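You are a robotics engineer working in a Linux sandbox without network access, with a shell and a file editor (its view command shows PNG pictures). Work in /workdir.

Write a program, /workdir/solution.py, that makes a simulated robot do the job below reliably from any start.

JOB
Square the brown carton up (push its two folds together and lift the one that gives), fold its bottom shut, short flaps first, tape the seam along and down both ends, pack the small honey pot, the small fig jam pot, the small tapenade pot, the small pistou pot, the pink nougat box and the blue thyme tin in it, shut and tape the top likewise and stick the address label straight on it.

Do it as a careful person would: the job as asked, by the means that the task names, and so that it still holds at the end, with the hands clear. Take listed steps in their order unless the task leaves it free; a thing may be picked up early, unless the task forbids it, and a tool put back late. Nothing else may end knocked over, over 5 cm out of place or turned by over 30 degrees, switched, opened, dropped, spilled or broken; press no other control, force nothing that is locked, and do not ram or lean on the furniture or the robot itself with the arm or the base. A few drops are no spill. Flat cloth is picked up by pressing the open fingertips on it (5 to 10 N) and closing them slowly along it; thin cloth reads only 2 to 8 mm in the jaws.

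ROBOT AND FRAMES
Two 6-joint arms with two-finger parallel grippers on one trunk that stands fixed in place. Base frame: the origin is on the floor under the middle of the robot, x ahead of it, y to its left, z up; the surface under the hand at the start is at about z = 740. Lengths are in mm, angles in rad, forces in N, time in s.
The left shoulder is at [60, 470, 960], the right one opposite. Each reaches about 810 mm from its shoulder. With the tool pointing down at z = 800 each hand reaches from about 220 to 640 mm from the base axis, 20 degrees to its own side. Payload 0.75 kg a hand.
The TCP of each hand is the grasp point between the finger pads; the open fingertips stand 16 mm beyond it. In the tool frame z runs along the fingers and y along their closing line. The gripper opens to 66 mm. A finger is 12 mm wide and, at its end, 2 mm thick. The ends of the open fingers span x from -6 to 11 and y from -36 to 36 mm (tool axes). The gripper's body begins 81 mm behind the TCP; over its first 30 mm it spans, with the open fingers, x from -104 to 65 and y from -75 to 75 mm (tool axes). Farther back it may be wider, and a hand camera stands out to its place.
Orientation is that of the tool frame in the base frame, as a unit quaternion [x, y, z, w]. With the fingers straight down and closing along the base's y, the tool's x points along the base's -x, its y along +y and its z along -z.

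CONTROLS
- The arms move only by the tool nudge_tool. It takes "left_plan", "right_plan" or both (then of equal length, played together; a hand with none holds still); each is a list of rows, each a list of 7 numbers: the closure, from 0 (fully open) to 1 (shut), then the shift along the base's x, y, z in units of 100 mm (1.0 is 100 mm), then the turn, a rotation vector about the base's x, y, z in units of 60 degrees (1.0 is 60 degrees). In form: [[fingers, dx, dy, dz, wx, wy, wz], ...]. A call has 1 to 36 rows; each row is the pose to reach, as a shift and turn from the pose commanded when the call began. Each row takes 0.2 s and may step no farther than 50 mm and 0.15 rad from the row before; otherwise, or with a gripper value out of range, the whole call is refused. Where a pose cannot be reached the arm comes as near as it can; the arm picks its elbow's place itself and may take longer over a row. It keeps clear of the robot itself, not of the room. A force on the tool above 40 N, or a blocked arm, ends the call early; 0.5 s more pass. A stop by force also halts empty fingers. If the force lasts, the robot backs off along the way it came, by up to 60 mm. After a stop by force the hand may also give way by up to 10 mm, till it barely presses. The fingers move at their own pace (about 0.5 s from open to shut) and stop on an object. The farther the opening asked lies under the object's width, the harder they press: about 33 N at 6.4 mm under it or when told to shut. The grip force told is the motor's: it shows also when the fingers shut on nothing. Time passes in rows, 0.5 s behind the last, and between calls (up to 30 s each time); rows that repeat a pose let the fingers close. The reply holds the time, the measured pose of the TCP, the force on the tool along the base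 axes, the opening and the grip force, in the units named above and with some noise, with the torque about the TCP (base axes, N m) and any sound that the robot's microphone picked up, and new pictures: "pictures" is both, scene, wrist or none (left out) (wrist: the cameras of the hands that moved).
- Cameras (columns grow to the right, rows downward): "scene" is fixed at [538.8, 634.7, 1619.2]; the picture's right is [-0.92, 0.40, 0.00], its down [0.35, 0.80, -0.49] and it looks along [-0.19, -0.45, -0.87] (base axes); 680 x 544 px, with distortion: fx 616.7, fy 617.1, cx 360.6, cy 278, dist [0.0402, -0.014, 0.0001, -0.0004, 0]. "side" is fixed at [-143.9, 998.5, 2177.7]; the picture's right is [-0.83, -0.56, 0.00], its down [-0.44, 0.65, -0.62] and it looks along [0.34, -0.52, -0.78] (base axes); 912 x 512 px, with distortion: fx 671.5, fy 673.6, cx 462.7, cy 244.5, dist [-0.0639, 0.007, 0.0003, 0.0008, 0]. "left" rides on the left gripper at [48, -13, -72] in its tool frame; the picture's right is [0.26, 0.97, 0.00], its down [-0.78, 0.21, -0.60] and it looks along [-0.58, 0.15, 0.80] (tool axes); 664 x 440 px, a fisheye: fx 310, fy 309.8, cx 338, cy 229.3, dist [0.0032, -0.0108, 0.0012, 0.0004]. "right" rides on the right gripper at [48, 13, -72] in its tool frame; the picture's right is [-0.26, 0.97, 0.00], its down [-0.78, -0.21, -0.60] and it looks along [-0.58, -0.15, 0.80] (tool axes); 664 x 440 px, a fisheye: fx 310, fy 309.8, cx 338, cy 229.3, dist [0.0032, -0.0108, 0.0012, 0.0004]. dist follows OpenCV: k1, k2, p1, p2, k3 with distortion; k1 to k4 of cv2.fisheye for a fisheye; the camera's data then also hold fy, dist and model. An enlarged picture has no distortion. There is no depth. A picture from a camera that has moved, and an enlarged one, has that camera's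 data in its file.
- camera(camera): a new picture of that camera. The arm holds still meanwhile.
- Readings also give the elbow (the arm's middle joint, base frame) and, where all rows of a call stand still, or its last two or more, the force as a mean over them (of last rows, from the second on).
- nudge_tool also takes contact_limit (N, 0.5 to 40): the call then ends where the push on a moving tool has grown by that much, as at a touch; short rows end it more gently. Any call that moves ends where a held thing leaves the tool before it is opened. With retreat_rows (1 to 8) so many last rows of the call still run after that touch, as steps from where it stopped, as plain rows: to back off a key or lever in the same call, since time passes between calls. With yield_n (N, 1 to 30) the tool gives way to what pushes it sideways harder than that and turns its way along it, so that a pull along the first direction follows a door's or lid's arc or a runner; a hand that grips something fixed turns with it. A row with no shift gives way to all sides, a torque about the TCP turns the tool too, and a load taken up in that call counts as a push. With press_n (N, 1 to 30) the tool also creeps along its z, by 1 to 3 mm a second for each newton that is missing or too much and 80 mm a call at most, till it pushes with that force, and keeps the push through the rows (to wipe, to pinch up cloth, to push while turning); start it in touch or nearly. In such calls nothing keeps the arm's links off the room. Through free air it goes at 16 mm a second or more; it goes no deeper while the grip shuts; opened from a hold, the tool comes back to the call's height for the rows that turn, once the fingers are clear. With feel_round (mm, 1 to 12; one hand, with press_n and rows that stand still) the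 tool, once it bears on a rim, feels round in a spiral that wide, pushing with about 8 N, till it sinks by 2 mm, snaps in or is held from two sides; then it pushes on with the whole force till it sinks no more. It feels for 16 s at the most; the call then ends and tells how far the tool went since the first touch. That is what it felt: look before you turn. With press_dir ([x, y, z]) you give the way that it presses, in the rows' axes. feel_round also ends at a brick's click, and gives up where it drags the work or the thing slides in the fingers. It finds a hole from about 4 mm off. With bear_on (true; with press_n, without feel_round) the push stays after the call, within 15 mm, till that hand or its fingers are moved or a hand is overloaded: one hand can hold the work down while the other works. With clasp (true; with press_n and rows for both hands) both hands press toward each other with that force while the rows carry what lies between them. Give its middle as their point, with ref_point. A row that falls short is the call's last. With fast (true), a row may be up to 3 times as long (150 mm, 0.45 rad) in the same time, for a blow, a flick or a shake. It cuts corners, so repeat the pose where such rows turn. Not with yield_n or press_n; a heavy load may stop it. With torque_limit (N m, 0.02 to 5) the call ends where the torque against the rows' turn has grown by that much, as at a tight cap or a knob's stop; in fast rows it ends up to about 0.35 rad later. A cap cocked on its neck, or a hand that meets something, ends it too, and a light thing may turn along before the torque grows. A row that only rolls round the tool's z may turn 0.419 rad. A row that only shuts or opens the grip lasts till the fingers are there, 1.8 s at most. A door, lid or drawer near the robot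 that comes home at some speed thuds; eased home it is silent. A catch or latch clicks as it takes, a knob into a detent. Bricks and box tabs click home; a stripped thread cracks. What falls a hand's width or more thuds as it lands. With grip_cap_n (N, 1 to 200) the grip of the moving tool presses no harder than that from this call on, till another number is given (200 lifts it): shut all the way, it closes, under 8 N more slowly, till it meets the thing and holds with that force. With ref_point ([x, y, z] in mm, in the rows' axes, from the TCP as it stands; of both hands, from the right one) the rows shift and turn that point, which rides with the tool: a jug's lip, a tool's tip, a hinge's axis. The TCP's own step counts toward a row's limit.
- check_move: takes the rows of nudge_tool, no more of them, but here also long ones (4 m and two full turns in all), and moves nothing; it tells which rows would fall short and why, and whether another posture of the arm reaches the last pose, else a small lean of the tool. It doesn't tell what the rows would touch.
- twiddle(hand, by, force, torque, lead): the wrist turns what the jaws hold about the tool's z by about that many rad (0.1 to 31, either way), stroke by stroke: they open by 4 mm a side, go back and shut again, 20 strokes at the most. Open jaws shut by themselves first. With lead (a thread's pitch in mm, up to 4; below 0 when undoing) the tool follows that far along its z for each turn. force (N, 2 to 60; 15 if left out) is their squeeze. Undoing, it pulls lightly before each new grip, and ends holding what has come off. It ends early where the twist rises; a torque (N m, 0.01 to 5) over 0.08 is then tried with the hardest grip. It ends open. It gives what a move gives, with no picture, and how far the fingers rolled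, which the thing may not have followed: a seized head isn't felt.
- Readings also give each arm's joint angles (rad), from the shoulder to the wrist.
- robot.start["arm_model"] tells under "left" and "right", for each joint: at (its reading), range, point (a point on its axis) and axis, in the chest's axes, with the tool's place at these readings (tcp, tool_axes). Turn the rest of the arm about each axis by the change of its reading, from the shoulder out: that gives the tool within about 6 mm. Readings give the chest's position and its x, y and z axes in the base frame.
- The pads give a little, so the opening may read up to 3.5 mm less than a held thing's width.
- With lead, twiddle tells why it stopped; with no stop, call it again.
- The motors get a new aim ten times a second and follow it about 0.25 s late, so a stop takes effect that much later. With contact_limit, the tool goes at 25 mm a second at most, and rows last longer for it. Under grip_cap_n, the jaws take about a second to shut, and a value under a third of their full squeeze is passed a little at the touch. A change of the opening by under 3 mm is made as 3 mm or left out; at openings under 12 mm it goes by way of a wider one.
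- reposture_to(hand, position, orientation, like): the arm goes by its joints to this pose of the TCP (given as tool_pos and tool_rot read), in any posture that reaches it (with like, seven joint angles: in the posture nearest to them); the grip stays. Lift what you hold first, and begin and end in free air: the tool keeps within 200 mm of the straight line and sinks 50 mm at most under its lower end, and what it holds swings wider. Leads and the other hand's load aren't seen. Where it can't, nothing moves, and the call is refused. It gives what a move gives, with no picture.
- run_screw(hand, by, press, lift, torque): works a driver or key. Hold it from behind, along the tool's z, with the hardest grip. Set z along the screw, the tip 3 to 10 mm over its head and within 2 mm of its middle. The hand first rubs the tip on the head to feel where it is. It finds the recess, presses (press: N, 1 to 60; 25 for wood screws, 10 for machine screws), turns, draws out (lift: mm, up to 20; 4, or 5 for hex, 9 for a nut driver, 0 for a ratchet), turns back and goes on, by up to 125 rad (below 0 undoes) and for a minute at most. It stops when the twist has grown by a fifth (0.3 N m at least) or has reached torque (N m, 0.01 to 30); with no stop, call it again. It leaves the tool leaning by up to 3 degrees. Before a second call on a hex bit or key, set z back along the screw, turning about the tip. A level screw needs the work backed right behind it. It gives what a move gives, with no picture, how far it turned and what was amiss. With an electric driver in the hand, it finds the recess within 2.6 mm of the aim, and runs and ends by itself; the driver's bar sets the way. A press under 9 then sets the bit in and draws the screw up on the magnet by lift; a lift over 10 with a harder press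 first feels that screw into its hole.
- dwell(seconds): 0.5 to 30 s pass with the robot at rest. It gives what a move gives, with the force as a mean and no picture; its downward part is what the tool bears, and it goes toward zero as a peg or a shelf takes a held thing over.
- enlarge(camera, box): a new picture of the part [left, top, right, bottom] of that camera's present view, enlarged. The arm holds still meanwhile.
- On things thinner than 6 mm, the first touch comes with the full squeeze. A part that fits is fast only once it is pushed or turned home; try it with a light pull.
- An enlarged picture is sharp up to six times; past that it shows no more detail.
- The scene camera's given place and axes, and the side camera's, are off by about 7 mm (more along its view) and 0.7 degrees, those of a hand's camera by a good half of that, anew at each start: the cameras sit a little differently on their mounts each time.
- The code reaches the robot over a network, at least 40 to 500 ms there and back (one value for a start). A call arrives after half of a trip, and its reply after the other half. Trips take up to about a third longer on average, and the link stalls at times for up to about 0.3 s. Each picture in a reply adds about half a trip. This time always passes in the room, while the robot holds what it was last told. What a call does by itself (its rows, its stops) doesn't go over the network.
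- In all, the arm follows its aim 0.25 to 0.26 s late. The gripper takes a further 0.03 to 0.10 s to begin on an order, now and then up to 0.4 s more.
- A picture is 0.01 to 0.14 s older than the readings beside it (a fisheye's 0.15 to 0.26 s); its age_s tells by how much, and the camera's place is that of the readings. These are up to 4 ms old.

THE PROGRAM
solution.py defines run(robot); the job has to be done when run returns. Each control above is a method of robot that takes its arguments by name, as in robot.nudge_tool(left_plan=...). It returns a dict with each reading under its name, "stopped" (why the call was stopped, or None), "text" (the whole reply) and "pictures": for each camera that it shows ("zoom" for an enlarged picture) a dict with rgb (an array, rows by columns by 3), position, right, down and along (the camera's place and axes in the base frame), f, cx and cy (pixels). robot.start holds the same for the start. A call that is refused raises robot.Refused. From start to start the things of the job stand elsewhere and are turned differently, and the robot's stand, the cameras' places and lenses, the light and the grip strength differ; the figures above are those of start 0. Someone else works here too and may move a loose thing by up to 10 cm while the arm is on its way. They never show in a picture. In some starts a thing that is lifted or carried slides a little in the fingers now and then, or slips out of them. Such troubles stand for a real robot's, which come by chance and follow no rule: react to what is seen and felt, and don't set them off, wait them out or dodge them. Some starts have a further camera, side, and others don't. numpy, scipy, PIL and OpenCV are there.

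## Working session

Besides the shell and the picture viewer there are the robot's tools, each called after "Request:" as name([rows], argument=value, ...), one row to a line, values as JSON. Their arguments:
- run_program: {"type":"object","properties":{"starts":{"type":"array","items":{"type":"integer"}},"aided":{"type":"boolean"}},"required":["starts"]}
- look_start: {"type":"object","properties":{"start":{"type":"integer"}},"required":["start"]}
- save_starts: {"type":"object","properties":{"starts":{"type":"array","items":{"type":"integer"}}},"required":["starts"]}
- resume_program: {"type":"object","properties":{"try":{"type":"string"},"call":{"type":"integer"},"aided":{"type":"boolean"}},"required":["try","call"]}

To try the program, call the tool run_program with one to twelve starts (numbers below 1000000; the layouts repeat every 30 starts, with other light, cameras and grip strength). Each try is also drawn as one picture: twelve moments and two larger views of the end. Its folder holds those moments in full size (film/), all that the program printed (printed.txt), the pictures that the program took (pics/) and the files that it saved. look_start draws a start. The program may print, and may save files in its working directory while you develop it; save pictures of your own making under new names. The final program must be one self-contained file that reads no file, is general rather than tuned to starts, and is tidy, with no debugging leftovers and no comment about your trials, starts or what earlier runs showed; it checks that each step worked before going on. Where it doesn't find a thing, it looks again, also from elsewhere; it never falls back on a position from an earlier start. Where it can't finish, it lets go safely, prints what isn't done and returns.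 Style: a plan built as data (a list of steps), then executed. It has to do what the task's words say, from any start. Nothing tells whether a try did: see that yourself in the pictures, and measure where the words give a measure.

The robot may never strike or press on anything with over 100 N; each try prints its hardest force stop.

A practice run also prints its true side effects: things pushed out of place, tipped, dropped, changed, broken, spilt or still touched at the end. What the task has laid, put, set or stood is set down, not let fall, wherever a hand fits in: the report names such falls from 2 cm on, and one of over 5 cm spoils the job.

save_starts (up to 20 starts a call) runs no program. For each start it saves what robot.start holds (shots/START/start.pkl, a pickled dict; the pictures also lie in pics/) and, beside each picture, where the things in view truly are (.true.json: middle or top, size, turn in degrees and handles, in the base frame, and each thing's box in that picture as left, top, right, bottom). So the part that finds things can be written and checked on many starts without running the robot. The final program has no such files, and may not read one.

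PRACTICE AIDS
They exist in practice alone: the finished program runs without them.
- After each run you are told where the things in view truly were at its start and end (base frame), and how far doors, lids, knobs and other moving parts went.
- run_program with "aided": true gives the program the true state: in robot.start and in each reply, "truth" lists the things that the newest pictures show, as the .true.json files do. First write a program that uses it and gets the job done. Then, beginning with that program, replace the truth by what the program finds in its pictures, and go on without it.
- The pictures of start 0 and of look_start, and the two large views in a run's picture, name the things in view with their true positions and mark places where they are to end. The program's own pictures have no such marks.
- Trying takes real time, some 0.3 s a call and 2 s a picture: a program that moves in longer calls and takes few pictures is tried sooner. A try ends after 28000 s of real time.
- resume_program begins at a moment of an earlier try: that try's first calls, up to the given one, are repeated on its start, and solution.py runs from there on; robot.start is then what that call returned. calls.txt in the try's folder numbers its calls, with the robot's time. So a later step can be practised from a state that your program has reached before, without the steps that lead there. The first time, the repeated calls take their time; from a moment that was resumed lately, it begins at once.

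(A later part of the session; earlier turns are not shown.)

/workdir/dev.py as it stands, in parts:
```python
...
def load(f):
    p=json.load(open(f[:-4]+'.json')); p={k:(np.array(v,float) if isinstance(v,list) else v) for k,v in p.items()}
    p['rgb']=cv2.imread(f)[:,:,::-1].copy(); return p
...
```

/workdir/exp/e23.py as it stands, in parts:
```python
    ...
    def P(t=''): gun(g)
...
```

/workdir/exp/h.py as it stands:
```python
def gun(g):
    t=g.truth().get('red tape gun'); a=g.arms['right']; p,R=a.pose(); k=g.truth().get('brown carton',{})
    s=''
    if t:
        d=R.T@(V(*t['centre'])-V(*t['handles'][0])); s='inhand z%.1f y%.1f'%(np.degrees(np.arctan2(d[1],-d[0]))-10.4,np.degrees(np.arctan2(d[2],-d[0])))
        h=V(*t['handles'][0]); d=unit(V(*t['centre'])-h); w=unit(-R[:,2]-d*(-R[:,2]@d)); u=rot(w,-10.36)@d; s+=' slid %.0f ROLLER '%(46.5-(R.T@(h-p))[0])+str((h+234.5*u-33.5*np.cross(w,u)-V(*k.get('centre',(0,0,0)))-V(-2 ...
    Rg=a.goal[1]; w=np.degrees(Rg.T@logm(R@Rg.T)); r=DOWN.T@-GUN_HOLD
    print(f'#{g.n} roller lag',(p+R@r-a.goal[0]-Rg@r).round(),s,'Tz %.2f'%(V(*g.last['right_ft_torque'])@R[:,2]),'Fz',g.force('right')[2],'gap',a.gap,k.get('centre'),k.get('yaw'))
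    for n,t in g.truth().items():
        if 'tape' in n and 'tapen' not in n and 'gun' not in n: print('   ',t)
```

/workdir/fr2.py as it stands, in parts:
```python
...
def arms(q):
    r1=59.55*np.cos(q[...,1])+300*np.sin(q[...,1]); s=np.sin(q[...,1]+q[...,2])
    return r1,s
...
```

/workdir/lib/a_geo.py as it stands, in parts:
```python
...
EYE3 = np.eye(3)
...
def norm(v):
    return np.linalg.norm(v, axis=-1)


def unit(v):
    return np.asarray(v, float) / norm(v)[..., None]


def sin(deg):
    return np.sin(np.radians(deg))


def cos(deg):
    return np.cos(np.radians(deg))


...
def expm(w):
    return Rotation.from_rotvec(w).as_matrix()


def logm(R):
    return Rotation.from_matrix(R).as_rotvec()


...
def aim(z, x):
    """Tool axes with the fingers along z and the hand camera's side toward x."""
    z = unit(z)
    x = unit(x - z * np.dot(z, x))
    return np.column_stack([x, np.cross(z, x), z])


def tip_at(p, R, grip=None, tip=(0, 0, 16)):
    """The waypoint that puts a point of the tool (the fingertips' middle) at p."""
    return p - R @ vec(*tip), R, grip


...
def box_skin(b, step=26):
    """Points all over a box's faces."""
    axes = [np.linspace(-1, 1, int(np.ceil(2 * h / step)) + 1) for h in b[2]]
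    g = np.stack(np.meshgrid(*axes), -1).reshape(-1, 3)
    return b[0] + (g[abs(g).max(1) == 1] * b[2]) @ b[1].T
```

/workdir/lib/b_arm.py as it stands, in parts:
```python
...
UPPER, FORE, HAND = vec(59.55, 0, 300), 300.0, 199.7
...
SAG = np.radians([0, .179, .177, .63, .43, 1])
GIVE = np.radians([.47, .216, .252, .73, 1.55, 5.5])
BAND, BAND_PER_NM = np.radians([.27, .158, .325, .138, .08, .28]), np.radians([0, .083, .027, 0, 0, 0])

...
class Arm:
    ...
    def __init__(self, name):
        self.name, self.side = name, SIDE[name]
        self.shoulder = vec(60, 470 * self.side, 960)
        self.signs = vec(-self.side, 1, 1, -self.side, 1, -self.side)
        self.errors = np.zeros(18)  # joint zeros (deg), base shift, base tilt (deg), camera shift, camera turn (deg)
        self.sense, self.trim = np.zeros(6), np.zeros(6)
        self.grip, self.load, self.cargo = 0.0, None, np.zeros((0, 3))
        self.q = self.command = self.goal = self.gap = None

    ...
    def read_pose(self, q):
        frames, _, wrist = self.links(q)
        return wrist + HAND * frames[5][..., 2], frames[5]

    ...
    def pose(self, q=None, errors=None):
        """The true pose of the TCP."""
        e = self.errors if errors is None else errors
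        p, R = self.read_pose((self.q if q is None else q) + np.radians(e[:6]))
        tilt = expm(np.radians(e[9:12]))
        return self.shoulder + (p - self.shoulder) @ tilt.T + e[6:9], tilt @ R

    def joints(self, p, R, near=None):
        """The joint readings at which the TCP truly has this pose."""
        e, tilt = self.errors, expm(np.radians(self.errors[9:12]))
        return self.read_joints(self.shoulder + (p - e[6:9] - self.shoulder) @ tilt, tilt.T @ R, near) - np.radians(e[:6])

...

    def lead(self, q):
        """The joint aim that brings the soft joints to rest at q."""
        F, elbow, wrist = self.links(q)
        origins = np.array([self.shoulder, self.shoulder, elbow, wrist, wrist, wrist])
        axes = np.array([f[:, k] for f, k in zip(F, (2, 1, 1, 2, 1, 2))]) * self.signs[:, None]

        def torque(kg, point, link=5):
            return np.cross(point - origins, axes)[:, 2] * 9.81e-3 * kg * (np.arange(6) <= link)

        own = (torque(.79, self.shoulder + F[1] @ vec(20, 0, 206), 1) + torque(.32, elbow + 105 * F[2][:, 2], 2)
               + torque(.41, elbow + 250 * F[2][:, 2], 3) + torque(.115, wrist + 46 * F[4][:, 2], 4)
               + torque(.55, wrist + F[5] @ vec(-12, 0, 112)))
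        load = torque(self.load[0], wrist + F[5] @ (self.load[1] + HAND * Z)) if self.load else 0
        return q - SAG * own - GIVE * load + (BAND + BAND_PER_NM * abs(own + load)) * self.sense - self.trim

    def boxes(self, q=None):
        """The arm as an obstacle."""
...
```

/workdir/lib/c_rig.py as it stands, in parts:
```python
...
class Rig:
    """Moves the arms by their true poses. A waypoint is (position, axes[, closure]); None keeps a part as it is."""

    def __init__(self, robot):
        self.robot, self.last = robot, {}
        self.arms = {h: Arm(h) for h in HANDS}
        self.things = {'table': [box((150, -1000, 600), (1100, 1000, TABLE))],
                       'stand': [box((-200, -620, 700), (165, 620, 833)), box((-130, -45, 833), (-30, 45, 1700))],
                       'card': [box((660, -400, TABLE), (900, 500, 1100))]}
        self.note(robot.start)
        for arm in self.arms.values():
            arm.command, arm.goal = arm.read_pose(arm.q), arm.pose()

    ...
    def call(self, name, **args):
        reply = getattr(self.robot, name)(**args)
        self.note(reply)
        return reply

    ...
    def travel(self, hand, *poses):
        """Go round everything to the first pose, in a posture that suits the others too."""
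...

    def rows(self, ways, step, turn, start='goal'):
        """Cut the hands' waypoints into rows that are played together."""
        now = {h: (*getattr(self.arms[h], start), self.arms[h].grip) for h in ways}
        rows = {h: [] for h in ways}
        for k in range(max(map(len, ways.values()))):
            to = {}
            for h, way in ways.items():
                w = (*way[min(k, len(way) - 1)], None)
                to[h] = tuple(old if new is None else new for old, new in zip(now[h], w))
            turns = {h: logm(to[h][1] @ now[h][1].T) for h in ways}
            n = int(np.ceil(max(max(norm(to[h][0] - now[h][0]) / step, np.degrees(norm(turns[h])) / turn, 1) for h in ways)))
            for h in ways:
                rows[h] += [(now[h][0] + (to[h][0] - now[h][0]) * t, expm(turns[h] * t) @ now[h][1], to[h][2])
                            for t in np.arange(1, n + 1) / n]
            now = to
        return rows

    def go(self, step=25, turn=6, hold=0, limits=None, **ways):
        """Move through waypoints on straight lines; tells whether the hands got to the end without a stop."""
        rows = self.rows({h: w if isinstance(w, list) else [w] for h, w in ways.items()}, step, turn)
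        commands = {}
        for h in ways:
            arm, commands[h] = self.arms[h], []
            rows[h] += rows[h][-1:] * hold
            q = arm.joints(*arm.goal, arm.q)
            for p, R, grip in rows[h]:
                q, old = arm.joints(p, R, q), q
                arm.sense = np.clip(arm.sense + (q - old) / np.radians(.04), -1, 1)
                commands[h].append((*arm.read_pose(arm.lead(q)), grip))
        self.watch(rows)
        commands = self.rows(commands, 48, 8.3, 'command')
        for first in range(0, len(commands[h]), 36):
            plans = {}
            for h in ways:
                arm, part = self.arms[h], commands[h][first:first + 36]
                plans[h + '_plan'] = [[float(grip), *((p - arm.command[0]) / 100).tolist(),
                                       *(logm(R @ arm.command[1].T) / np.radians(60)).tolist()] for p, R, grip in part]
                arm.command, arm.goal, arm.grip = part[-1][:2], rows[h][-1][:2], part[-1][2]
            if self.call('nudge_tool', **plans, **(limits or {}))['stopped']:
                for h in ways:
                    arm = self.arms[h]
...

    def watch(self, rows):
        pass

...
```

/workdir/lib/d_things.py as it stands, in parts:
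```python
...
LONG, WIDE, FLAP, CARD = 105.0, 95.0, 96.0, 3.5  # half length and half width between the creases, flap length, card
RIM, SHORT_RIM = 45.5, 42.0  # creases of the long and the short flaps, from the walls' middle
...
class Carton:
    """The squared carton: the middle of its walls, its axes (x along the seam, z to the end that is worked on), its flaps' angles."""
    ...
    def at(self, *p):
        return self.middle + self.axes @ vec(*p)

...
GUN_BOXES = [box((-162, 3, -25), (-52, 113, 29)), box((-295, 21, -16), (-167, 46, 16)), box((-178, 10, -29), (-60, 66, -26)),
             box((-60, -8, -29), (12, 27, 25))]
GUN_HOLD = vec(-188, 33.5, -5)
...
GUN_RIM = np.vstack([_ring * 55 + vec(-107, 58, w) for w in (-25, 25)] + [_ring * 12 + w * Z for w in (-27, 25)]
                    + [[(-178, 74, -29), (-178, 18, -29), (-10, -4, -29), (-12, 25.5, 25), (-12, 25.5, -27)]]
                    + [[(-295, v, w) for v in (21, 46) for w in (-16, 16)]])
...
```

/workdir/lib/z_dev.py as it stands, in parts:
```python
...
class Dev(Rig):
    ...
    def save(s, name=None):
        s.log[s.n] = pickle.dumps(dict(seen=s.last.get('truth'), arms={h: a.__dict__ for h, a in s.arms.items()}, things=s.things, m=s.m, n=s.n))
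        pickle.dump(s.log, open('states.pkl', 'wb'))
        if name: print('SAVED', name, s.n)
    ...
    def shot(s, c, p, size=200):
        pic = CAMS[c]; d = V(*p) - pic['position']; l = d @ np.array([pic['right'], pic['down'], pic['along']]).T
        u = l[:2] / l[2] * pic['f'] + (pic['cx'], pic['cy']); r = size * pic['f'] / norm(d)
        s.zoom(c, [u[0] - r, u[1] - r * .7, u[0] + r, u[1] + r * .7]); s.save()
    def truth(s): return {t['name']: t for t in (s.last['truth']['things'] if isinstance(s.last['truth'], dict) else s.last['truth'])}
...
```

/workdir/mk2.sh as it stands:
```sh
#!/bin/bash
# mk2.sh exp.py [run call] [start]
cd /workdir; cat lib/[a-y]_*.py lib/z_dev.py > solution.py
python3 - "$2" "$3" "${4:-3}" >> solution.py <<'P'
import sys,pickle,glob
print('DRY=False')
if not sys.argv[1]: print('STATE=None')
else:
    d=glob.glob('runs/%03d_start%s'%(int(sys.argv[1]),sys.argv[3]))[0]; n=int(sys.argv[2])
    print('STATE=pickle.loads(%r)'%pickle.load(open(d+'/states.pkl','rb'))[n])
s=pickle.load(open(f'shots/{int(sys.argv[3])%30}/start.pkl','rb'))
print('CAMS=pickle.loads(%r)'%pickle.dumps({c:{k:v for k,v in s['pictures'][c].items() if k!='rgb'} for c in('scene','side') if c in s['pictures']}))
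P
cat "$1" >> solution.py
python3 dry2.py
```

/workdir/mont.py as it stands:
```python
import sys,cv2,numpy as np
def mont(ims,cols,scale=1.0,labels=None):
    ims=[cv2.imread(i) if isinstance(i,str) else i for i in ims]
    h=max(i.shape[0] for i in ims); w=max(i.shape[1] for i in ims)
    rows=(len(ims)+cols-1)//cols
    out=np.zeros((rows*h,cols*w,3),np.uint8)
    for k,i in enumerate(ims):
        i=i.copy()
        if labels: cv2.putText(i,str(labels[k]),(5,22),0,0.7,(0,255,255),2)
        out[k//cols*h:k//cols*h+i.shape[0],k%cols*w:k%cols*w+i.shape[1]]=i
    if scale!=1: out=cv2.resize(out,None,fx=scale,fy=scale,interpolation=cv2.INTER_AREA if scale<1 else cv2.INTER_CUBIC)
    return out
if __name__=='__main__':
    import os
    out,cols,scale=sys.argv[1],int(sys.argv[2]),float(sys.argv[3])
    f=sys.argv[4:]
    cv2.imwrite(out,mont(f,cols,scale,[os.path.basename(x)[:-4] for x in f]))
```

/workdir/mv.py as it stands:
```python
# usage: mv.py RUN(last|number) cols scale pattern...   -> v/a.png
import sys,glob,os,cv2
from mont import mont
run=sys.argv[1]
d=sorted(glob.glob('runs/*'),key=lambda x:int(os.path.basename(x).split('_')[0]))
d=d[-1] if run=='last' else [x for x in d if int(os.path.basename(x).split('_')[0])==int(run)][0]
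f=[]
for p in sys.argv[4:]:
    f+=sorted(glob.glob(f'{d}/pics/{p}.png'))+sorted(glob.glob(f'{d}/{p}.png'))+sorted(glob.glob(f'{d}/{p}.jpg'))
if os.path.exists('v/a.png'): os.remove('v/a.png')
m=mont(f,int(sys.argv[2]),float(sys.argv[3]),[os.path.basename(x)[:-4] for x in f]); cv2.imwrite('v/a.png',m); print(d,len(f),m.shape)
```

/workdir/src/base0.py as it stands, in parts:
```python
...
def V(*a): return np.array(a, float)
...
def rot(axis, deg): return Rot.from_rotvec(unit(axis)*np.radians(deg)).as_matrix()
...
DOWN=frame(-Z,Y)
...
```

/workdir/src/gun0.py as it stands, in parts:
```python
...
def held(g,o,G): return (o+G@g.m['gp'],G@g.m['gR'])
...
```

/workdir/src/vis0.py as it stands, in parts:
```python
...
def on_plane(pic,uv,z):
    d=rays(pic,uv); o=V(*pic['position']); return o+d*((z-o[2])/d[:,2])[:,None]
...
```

View /workdir/v/a.png

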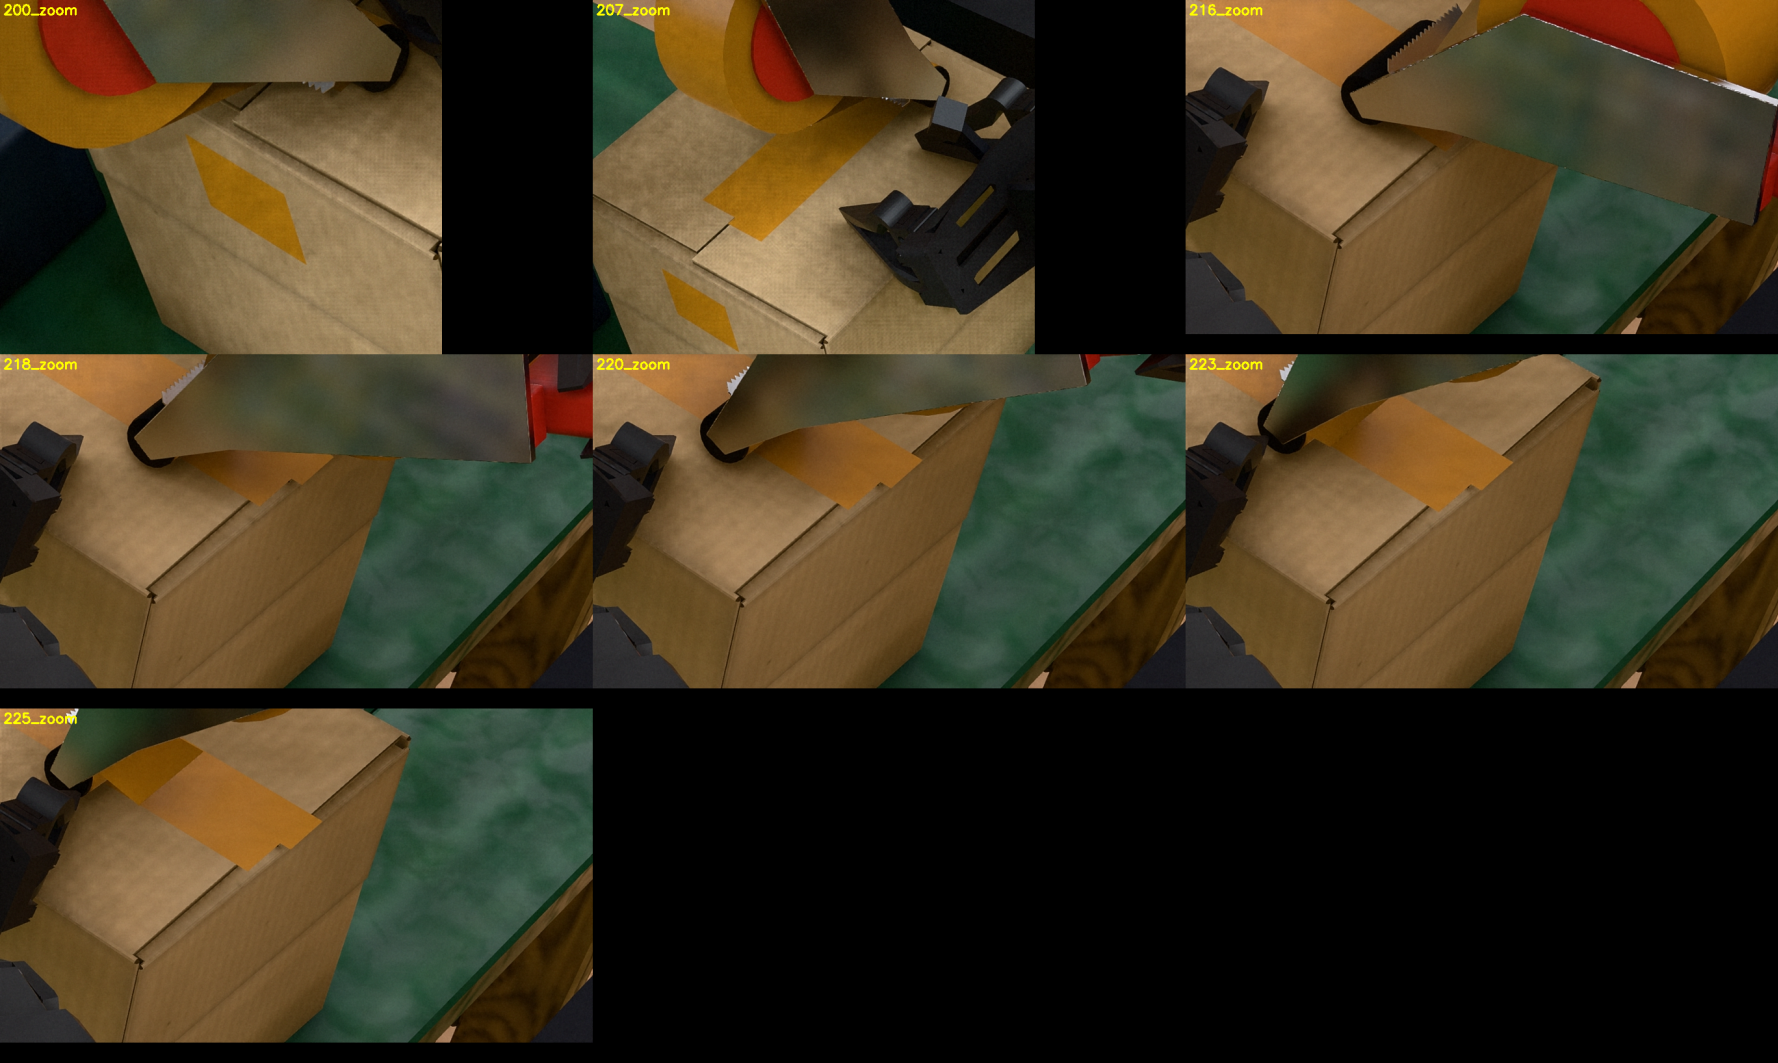

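```bash
cd /workdir
python3 - <<'P'
s=open('lib/b_arm.py').read()
s=s.replace('''    def lead(self, q):
        """The joint aim that brings the soft joints to rest at q."""''','''    def lead(self, q, push=NO_PUSH):
        """The joint aim that brings the soft joints to rest at q while the TCP exerts a force and a torque (N, N m)."""''')
s=s.replace('''        return q - SAG * own''','''        load = load - np.cross(axes, wrist + HAND * F[5][:, 2] - origins) @ push[:3] / 1000 - axes @ push[3:]
        return q - SAG * own''')
s=s.replace("self.grip, self.load, self.cargo = 0.0, None, np.zeros((0, 3))","self.grip, self.load, self.cargo, self.push = 0.0, None, np.zeros((0, 3)), NO_PUSH")
s=s.replace("BAND, BAND_PER_NM =","NO_PUSH = np.zeros(6)\nBAND, BAND_PER_NM =")
open('lib/b_arm.py','w').write(s)
s=open('lib/c_rig.py').read()
old=s[s.index("    def rows(self"):s.index("    def watch(self, rows):")]
new='''    def rows(self, ways, step, turn, start='goal'):
        """Cut the hands' waypoints into rows that are played together."""
        now = {h: (*getattr(self.arms[h], start), self.arms[h].grip, self.arms[h].push) for h in ways}
        rows = {h: [] for h in ways}
        for k in range(max(map(len, ways.values()))):
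            to, turns, n = {}, {}, 1
            for h, way in ways.items():
                w = (*way[min(k, len(way) - 1)], None, None)
                to[h] = tuple(old if new is None else new for old, new in zip(now[h], w))
                turns[h] = logm(to[h][1] @ now[h][1].T)
                n = max(n, norm(to[h][0] - now[h][0]) / step, np.degrees(norm(turns[h])) / turn, norm(to[h][3] - now[h][3]) / 3)
            for h in ways:
                (p, R, _, push), n = now[h], np.ceil(n)
                rows[h] += [(p + (to[h][0] - p) * t, expm(turns[h] * t) @ R, to[h][2], push + (to[h][3] - push) * t)
                            for t in np.arange(1, n + 1) / n]
            now = to
        return rows

    def go(self, step=25, turn=6, hold=0, limits=None, **ways):
        """Move through waypoints on straight lines; tells whether the hands got to the end without a stop."""
        rows = self.rows({h: w if isinstance(w, list) else [w] for h, w in ways.items()}, step, turn)
        commands = {}
        for h in ways:
            arm, commands[h] = self.arms[h], []
            rows[h] += rows[h][-1:] * hold
            q = arm.joints(*arm.goal, arm.q)
            for p, R, grip, push in rows[h]:
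                q, old = arm.joints(p, R, q), q
                arm.sense = np.clip(arm.sense + (q - old) / np.radians(.04), -1, 1)
                commands[h].append((*arm.read_pose(arm.lead(q, push)), grip))
        self.watch(rows)
        commands, self.heard = self.rows(commands, 48, 8.3, 'command'), ''
        for first in range(0, len(commands[h]), 36):
            plans = {}
            for h in ways:
                arm, part = self.arms[h], commands[h][first:first + 36]
                plans[h + '_plan'] = [[float(grip), *((p - arm.command[0]) / 100).tolist(),
                                       *(logm(R @ arm.command[1].T) / np.radians(60)).tolist()] for p, R, grip, _ in part]
                arm.command, arm.grip, arm.goal, arm.push = part[-1][:2], part[-1][2], rows[h][-1][:2], rows[h][-1][3]
            reply = self.call('nudge_tool', **plans, **(limits or {}))
            self.heard += ' '.join(line for line in reply['text'].splitlines() if line.startswith('heard'))
            if reply['stopped']:
                for h in ways:
                    arm = self.arms[h]
                    arm.command, arm.goal, arm.push = arm.read_pose(arm.q), arm.pose(), NO_PUSH
                return False
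        return True

'''
s=s.replace(old,new).replace("(position, axes[, closure])","(position, axes[, closure[, push]])")
open('lib/c_rig.py','w').write(s)
P
cat exp/h.py - > exp/e24.py <<'E'
def run(robot):
    g=Dev(robot); P=lambda:gun(g)
    k=Carton(V(401.5,-48,881),rot(Z,-1),(90,90,90,90)); c=k.at(0,0,RIM); g.things['carton']=k.boxes()
    TOP=RIM+2; END=LONG+2
    def T(x,z,ph,fx=0,fz=0,slid=5):
        G=k.axes@rot(Y,ph)@rot(X,90); r=-G@(GUN_HOLD-slid*X); F=k.axes@V(fx,0,fz); M=np.cross(r,F)/1000
        t=(M+np.cross(G@V(75,15,0),3.9*Z)/1000)@G[:,2]; th=np.sign(t)*np.interp(abs(t),[0,.55,.8,1.1,1.5],[0,1.5,5,15,21])
        return k.at(x,0,z)-r,G@rot(Z,th)@DOWN,None,np.r_[F,M]
    RL=aim(-sin(60)*Y-cos(60)*Z,Z)
    L=lambda y,z,x=-10,f=0,fx=0: (*tip_at(c+V(x,y,z),RL,0),V(fx,0,-f,0,0,0))
    g.go(left=[L(-15,3,15,2),L(-15,3,-10,2),L(-15,3,-10,18,2)],step=8); g.P()
    g.go(right=[T(END+40,TOP+40,70),T(END+22,TOP-45,100)],step=20,turn=4); P()
    g.go(right=[T(END+12,TOP-45,100),T(END+12,TOP-45,100,-6)],step=5,turn=3); P()
    for z in(-35,-25,-15,-5): g.go(right=T(END+12,TOP+z,100,-6),step=5); P()
    g.go(right=[T(END-8,TOP-5,100),T(END-12,TOP+22,100)],step=5,turn=3); P()
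    g.go(right=[T(END-14,TOP+12,100),T(END-16,TOP+12,100,0,-8)],step=4); P(); g.shot('scene',k.at(END,0,40),80)
    g.go(right=T(60,TOP+12,100,-1,-8),step=6); P()
    g.go(left=[L(-15,10),L(10,14),L(58,14,0),L(58,3,0,14)],step=8); g.P()
    for x in (-20,-93): g.go(right=T(x,TOP+12,100,-1,-8),step=8); P()
    g.save('along')
    g.go(right=[T(-93,TOP+13,100),T(-93,TOP+14,70),T(-93,TOP+14,35)],step=10,turn=5,left=L(58,3,0,20,-2)); P()
    g.go(right=[T(-112,TOP+14,35),T(-125,TOP+3,35),T(-125,TOP-10,35)],step=5); P()
    g.go(right=[T(-119,TOP-10,35),T(-119,TOP-10,35,6)],step=5,turn=3); P()
    for z in(-25,-45): g.go(right=T(-119,TOP+z,35,6),step=5); P()
    g.shot('side',k.at(-107,0,20),110); g.save('end')
    for x,ph,f in ((-119,45,3),(-121,55,3),(-124,65,3),(-127,75,3)):
        g.go(right=T(x,TOP-45,ph,f),step=8,turn=4); P()
    g.shot('side',k.at(-107,0,20),110)
    g.go(right=T(-160,TOP-45,60),step=8,turn=4); P()
    g.go(right=T(-190,TOP+30,60),step=8,turn=4); P(); g.shot('side',k.at(-107,0,20),130)
E
./mk2.sh exp/e24.py 42 130 | grep -v 'carton'; python3 - <<'P'
import pickle,numpy as np
exec(open('src/base0.py').read()); exec(open('src/vis0.py').read())
import json
p=json.load(open('start0/pics/000_scene.json')); print(on_plane(p,[[610,52],[592,50],[630,58]],833))
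P
```

```text
dry ok, 60 s
near 132 right {'card0': -16}
[[-235.5  -19.   833. ]
 [-208.9  -36.6  833. ]
 [-259.2    8.4  833. ]]
```

Request:
resume_program(try="runs/042_start3", call=130, aided=true)

```text
start 3: the program ran to its end; ended at 339 s after 28 calls; force stops 0; side effects: pc carton front bottom is still touched; pc gun is still touched; picture: runs/049_start3/film.png
truly, at the start (base frame, mm): brown carton middle [440.0, 125.0, 742.0], turned -90.0 degrees; small honey pot middle [395.0, 328.0, 769.0], turned -179.0 degrees; brown carton inside top [400.0, 125.0, 838.0], turned -90.0 degrees; small fig jam pot middle [307.0, 326.0, 769.0], turned -179.0 degrees; small tapenade pot middle [393.0, 410.0, 769.0], turned -179.0 degrees; small pistou pot middle [305.0, 408.0, 769.0], turned -179.0 degrees; pink nougat box middle [392.0, 492.0, 762.0], turned -179.0 degrees; blue thyme tin middle [304.0, 490.0, 765.0], turned -179.0 degrees; address label middle [492.0, -265.0, 815.0], turned -90.0 degrees; brown carton back bottom flap middle [346.0, -65.0, 752.0], turned to 0.0 degrees (shut 90.0, open 0.0); brown carton back wall middle [440.0, -65.0, 752.0], turned to 178.0 degrees (shut 90.0, open 0.0); brown carton left bottom flap middle [350.0, 135.0, 749.0], turned to 0.0 degrees (shut 90.0, open 0.0); brown carton front bottom flap middle [346.0, 125.0, 742.0], turned to 0.0 degrees (shut 90.0, open 0.0); brown carton left wall middle [440.0, 135.0, 749.0], turned to 2.0 degrees (shut 90.0, open 0.0); preserves board middle [349.0, 409.0, 744.0], turned -179.0 degrees; brown carton back top flap middle [534.0, -65.0, 752.0], turned to 0.0 degrees (shut 90.0, open 0.0)
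truly, at the end (base frame, mm): brown carton middle [407.0, 45.0, 881.0], turned -178.0 degrees; small honey pot middle [395.0, 328.0, 769.0], turned -179.0 degrees; brown carton inside top [410.0, -52.0, 921.0], turned -178.0 degrees; small fig jam pot middle [307.0, 326.0, 769.0], turned -179.0 degrees; small tapenade pot middle [393.0, 410.0, 769.0], turned -179.0 degrees; small pistou pot middle [305.0, 408.0, 769.0], turned -179.0 degrees; pink nougat box middle [392.0, 492.0, 762.0], turned -179.0 degrees; blue thyme tin middle [304.0, 490.0, 765.0], turned -179.0 degrees; address label middle [492.0, -265.0, 815.0], turned -90.0 degrees; brown carton front bottom flap middle [409.0, -4.0, 927.0], turned to 90.1 degrees (shut 90.0, open 0.0); red tape gun middle [184.0, -43.0, 1088.0], turned 1.0 degrees; brown carton right bottom flap middle [349.0, -56.0, 923.0], turned to 89.9 degrees (shut 90.0, open 0.0); brown carton left bottom flap middle [466.0, -49.0, 923.0], turned to 89.9 degrees (shut 90.0, open 0.0); brown carton back bottom flap middle [406.0, -101.0, 927.0], turned to 90.2 degrees (shut 90.0, open 0.0); brown carton right wall middle [301.0, -57.0, 881.0], turned to 88.1 degrees (shut 90.0, open 0.0); brown carton left wall middle [514.0, -48.0, 881.0], turned to 88.1 degrees (shut 90.0, open 0.0)
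truly, parts that move: brown carton back bottom flap turns from 90 (shut) to 0 (open) degrees: 0 at the start, 0 to 90.3 on the way, 90.2 at the end; brown carton back wall turns from 90 (shut) to 0 (open) degrees: 178 at the start, 91.7 to 178 on the way, 91.9 at the end; brown carton left bottom flap turns from 90 (shut) to 0 (open) degrees: 0 at the start, 0 to 90 on the way, 89.9 at the end; brown carton front bottom flap turns from 90 (shut) to 0 (open) degrees: 0 at the start, 0 to 90.1 on the way, 90.1 at the end; brown carton left wall turns from 90 (shut) to 0 (open) degrees: 2 at the start, 2 to 88.3 on the way, 88.1 at the end; brown carton back top flap turns from 90 (shut) to 0 (open) degrees: 0 at the start, 0 to 0 on the way, 0 at the end; brown carton right bottom flap turns from 90 (shut) to 0 (open) degrees: 90 at the start, 89.9 to 90 on the way, 89.9 at the end; brown carton right wall turns from 90 (shut) to 0 (open) degrees: 88.1 at the start, 88.1 to 88.1 on the way, 88.1 at the end
z -1.25 Fz -10.2 gap 27.1 [404.0, 49.0, 881.0] 179.0
#138 roller lag [ 5. -4. -1.] inhand z3.9 y3.5 slid 10 ROLLER [112.   5.  12.] Tz -0.12 Fz -8.5 gap 22.4 [404.0, 49.0, 881.0] 179.0
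   #139 ['heard: rip']
#139 roller lag [4. 2. 6.] inhand z-1.3 y2.1 slid 10 ROLLER [95.  8. 13.] Tz 0.77 Fz 7.6 gap 21.8 [404.0, 49.0, 881.0] 179.0
   #141 ['heard: rip']
#141 roller lag [4. 2. 6.] inhand z-1.6 y2.1 slid 11 ROLLER [61.  9. 13.] Tz 0.54 Fz 7.0 gap 21.8 [404.0, 48.0, 881.0] 179.0
#142  [2 1 0] [-1 -2  7] [404.0, 48.0, 881.0] 179.0 90 Bb=90 Bf=90 Bl=90 Br=90 Wl=88 Wr=88
   #143 ['heard: rip, rip']
#143 roller lag [6. 1. 6.] inhand z-1.1 y1.1 slid 12 ROLLER [-15.   6.  12.] Tz 0.61 Fz 6.9 gap 21.8 [404.0, 48.0, 881.0] 179.0
   #144 ['heard: rip, rip']
#144 roller lag [7. 1. 7.] inhand z-1.6 y1.0 slid 12 ROLLER [-90.   6.  12.] Tz 0.55 Fz 7.5 gap 21.8 [404.0, 48.0, 881.0] 179.0
SAVED along 144
   #145 ['heard: rip']
#145 roller lag [2. 3. 5.] inhand z-0.9 y0.2 slid 13 ROLLER [-85.   5.  14.] Tz 0.42 Fz -3.4 gap 21.8 [404.0, 48.0, 881.0] 179.0
#146 roller lag [-5.  5.  3.] inhand z-0.7 y-0.9 slid 14 ROLLER [-122.    4.  -13.] Tz 0.57 Fz 2.0 gap 21.8 [404.0, 48.0, 881.0] 179.0
   #147 ['heard: rip']
#147 roller lag [-1.  5. 10.] inhand z-19.0 y0.4 slid 19 ROLLER [-118.   10.  -19.] Tz 1.47 Fz -1.4 gap 27.1 [406.0, 46.0, 881.0] -179.0
   #148 ['heard: rip']
#148 roller lag [ 1.  4. 15.] inhand z-19.5 y-0.1 slid 19 ROLLER [-118.   10.  -31.] Tz 1.18 Fz 1.6 gap 27.1 [407.0, 45.0, 881.0] -178.0
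#149 roller lag [ 1.  5. 13.] inhand z-18.8 y0.3 slid 19 ROLLER [-117.   12.  -51.] Tz 1.18 Fz 1.8 gap 27.1 [407.0, 45.0, 881.0] -178.0
SAVED end 150
#151 roller lag [13. -2.  9.] inhand z-15.5 y0.4 slid 19 ROLLER [-133.    5.  -68.] Tz 0.21 Fz -11.3 gap 25.7 [407.0, 45.0, 881.0] -178.0
#152 roller lag [14. -2.  7.] inhand z-12.7 y0.2 slid 19 ROLLER [-129.    5.  -63.] Tz 0.22 Fz -9.2 gap 25.1 [407.0, 45.0, 881.0] -178.0
#153 roller lag [10.  3.  7.] inhand z-13.1 y-0.3 slid 18 ROLLER [-142.    8.  -58.] Tz 0.32 Fz -2.6 gap 24.8 [407.0, 45.0, 881.0] -178.0
#154 roller lag [ 7.  6. 10.] inhand z-12.6 y-1.8 slid 18 ROLLER [-151.    7.  -51.] Tz 0.39 Fz 0.4 gap 24.8 [407.0, 45.0, 881.0] -178.0
#156 roller lag [1. 3. 3.] inhand z-9.1 y0.3 slid 19 ROLLER [-184.   10.  -63.] Tz 0.28 Fz -6.8 gap 23.4 [407.0, 45.0, 881.0] -178.0
   #157 ['heard: snap']
#157 roller lag [-0.  2.  1.] inhand z-8.4 y0.1 slid 20 ROLLER [-213.    9.   10.] Tz 0.13 Fz -9.8 gap 23.4 [407.0, 45.0, 881.0] -178.0
```

```bash
cd /workdir && head -14 runs/049_start3/printed.txt; python3 mv.py 49 2 0.8 '*zoom' 2>&1
```

```text
#131  [1 0 0] [-1 -1  1] [404.0, 49.0, 881.0] 179.0 90 Bb=90 Bf=88 Bl=90 Br=90 Wb=92 Wr=88
#132 roller lag [ 0. -3. -1.] inhand z-0.2 y1.4 slid 1 ROLLER [130.  -1. -42.] Tz -0.04 Fz -5.4 gap 21.8 [404.0, 49.0, 881.0] 179.0
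   #133 ['heard: rip']
#133 roller lag [-9. -5.  9.] inhand z18.1 y1.9 slid 8 ROLLER [119.  -2. -44.] Tz -1.51 Fz -5.1 gap 26.7 [404.0, 49.0, 881.0] 179.0
#134 roller lag [-11.  -7.   4.] inhand z18.9 y1.9 slid 9 ROLLER [119.  -5. -41.] Tz -1.21 Fz -10.0 gap 27.1 [404.0, 49.0, 881.0] 179.0
   #135 ['heard: rip']
#135 roller lag [-11.  -7.   5.] inhand z18.9 y2.5 slid 8 ROLLER [119.  -2. -30.] Tz -1.26 Fz -10.7 gap 27.1 [404.0, 49.0, 881.0] 179.0
#136 roller lag [-11.  -7.   5.] inhand z19.5 y2.1 slid 8 ROLLER [121.  -5. -21.] Tz -1.32 Fz -11.0 gap 27.1 [404.0, 49.0, 881.0] 179.0
   #137 ['heard: rip']
#137 roller lag [-11.  -7.   6.] inhand z19.5 y2.0 slid 9 ROLLER [121.  -5. -10.] Tz -1.25 Fz -10.2 gap 27.1 [404.0, 49.0, 881.0] 179.0
#138 roller lag [ 5. -4. -1.] inhand z3.9 y3.5 slid 10 ROLLER [112.   5.  12.] Tz -0.12 Fz -8.5 gap 22.4 [404.0, 49.0, 881.0] 179.0
   #139 ['heard: rip']
#139 roller lag [4. 2. 6.] inhand z-1.3 y2.1 slid 10 ROLLER [95.  8. 13.] Tz 0.77 Fz 7.6 gap 21.8 [404.0, 49.0, 881.0] 179.0
   #141 ['heard: rip']
runs/049_start3 4 (872, 1459, 3)
```

View /workdir/v/a.png

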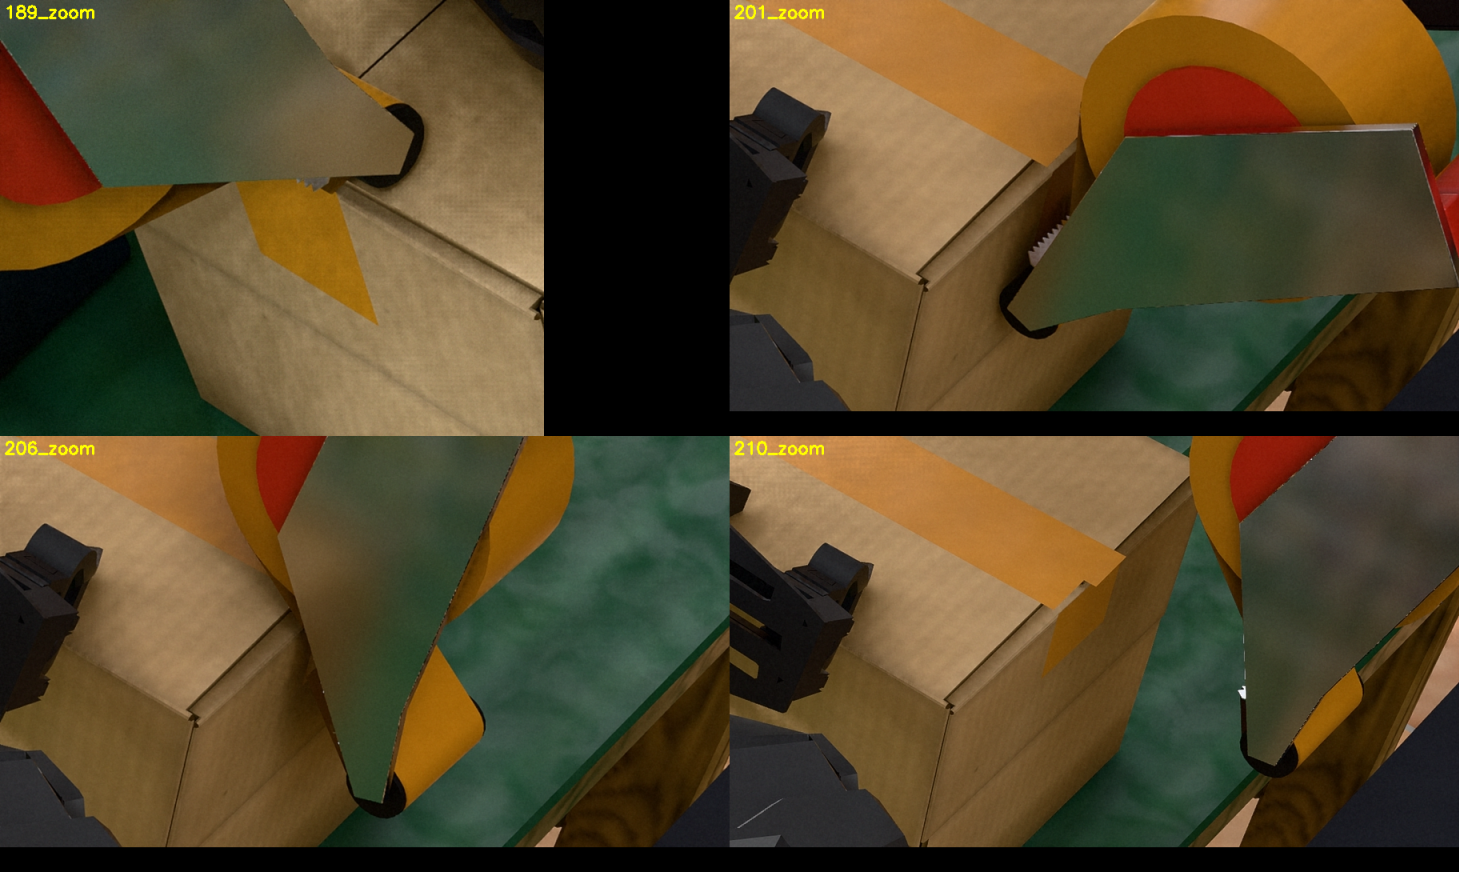

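```bash
cd /workdir
sed -i 's/box((-130, -45, 833), (-30, 45, 1700))/box((-290, -60, 833), (-180, 60, 1700))/' lib/c_rig.py
cat > exp/h.py <<'E'
GRIP=aim(-cos(20)*Z-sin(20)*X,-X); GUN_HOLD=V(-198,33.5,-5)
def gun(g):
    t=g.truth().get('red tape gun'); a=g.arms['right']; p,R=a.pose(); k=g.truth().get('brown carton',{}); s=''; G=R@GRIP.T
    if t:
        d=G.T@(V(*t['centre'])-V(*t['handles'][0])); s='inhand z%.1f y%.1f'%(np.degrees(np.arctan2(d[1],d[0]))-10.4,np.degrees(np.arctan2(d[2],d[0])))
        h=V(*t['handles'][0]); d=unit(V(*t['centre'])-h); w=unit(G[:,2]-d*(G[:,2]@d)); u=rot(w,-10.36)@d; s+=' slid %.0f ROLLER '%((G.T@(h-p))[0]+234.5+GUN_HOLD[0])+str((h+234.5*u-33.5*np.cross(w,u)-V(*k.get('centre',(0,0,0)))-V(-2.5,-97,47.5)).round())
    Rg=a.goal[1]; r=GRIP.T@-GUN_HOLD
    print(f'#{g.n} lag',(p+R@r-a.goal[0]-Rg@r).round(),s,'Tw %.2f'%(V(*g.last['right_ft_torque'])@G[:,2]),'gap',a.gap,k.get('centre'),k.get('yaw'))
E
cat exp/h.py - > exp/e25.py <<'E'
def run(robot):
    g=Dev(robot); P=lambda:gun(g)
    k=Carton(V(401.5,-48,881),rot(Z,-1),(90,90,90,90)); c=k.at(0,0,RIM); g.things['carton']=k.boxes()
    o=V(581.5,-450.5,769); held=lambda o,G,grip=None:(o+G@GUN_HOLD,G@GRIP,grip)
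    p,R,_=held(o,EYE3); g.travel('right',(p+90*Z,R),(p,R)); g.things.pop('gun')
    g.go(right=[(p+50*Z,R,.3),(p,R,.3)],step=15); g.go(right=(p,R,1),hold=3); gun(g)
    a=g.arms['right']; a.cargo=(np.vstack([box_skin(b) for b in GUN_BOXES])-GUN_HOLD)@GRIP
    def W(th,ph,yaw,dz=0,dy=0):
        G=rot(Z,yaw)@rot(Y,ph)@rot(X,th); z=740-(GUN_RIM@G.T)[:,2].min()+dz
        return held(V(o[0]-10,o[1]+dy,z),G)
    g.go(right=[W(8,3,0),W(16,6,0),W(30,10,-3),W(45,15,-6),W(60,22,-10),W(70,30,-14)],step=10,turn=4)
    a.load=(.4,GRIP.T@V(85,15,-3))
    g.go(right=W(75,35,-14,100),step=10,hold=2); gun(g); g.save('gun')
    TOP=RIM+2; END=LONG+2
    def T(x,z,ph,fx=0,fz=0,slid=0):
        G=k.axes@rot(Y,ph)@rot(X,90); r=-G@(GUN_HOLD-slid*X); F=k.axes@V(fx,0,fz); M=np.cross(r,F)/1000
        t=(M+np.cross(G@V(85,15,0),3.9*Z)/1000)@G[:,2]; th=4*t
        return k.at(x,0,z)-r,G@rot(Z,th)@GRIP,None,np.r_[F,M]
    RL=aim(-sin(60)*Y-cos(60)*Z,Z)
    L=lambda y,z,x=-10,f=0,fx=0: (*tip_at(c+V(x,y,z),RL,0),V(fx,0,-f,0,0,0))
    g.go(left=[L(-15,3,15,2),L(-15,3,-10,2),L(-15,3,-10,18,2)],step=8); g.P()
    g.go(right=[T(END+40,TOP+40,70),T(END+22,TOP-45,100)],step=20,turn=4); P()
    g.go(right=[T(END+12,TOP-45,100),T(END+12,TOP-45,100,-6)],step=5,turn=3); P()
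    for z in(-25,-5): g.go(right=T(END+12,TOP+z,100,-6),step=5); P()
    g.go(right=[T(END-2,TOP-5,100),T(END-10,TOP+22,100)],step=5,turn=3); P()
    g.go(right=[T(END-14,TOP+12,100),T(END-16,TOP+12,100,0,-8)],step=4); P()
    g.go(right=T(60,TOP+12,100,-1,-8),step=6); P()
    g.go(left=[L(-15,10),L(10,14),L(58,14,0),L(58,3,0,14)],step=8); g.P()
    g.go(right=T(-93,TOP+12,100,-1,-8),step=8); P()
    g.save('along')
    g.go(right=[T(-93,TOP+13,100),T(-93,TOP+14,70),T(-93,TOP+14,38)],step=10,turn=5,left=L(58,3,0,20,-2)); P()
    g.go(right=[T(-112,TOP+14,38),T(-125,TOP+3,38),T(-125,TOP-10,38)],step=5); P()
    g.go(right=[T(-119,TOP-10,38),T(-119,TOP-10,38,6)],step=5,turn=3); P()
    for z in(-30,-50): g.go(right=T(-119,TOP+z,38,6),step=5); P()
    g.shot('side',k.at(-107,0,20),110); g.save('end')
    for x,ph,f in ((-119,48,4),(-121,56,4),(-124,64,4),(-127,72,4)):
        g.go(right=T(x,TOP-50,ph,f),step=8,turn=4); P()
    g.shot('side',k.at(-107,0,20),110)
    g.go(right=T(-160,TOP-45,60),step=8,turn=4); P()
    g.go(right=T(-190,TOP+30,60),step=8,turn=4); P(); g.shot('side',k.at(-107,0,20),130); g.shot('scene',k.at(50,0,20),130)
E
./mk2.sh exp/e25.py 42 123 | grep -v 'carton'
```

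```text
dry ok, 75 s
travel right 2 legs 0.7s [[7, 18, 110, 4, 70, 7], [7, 30, 112, 4, 56, 6]]
near 128 right {'table0': -2}
near 131 right {'card0': -11}
```

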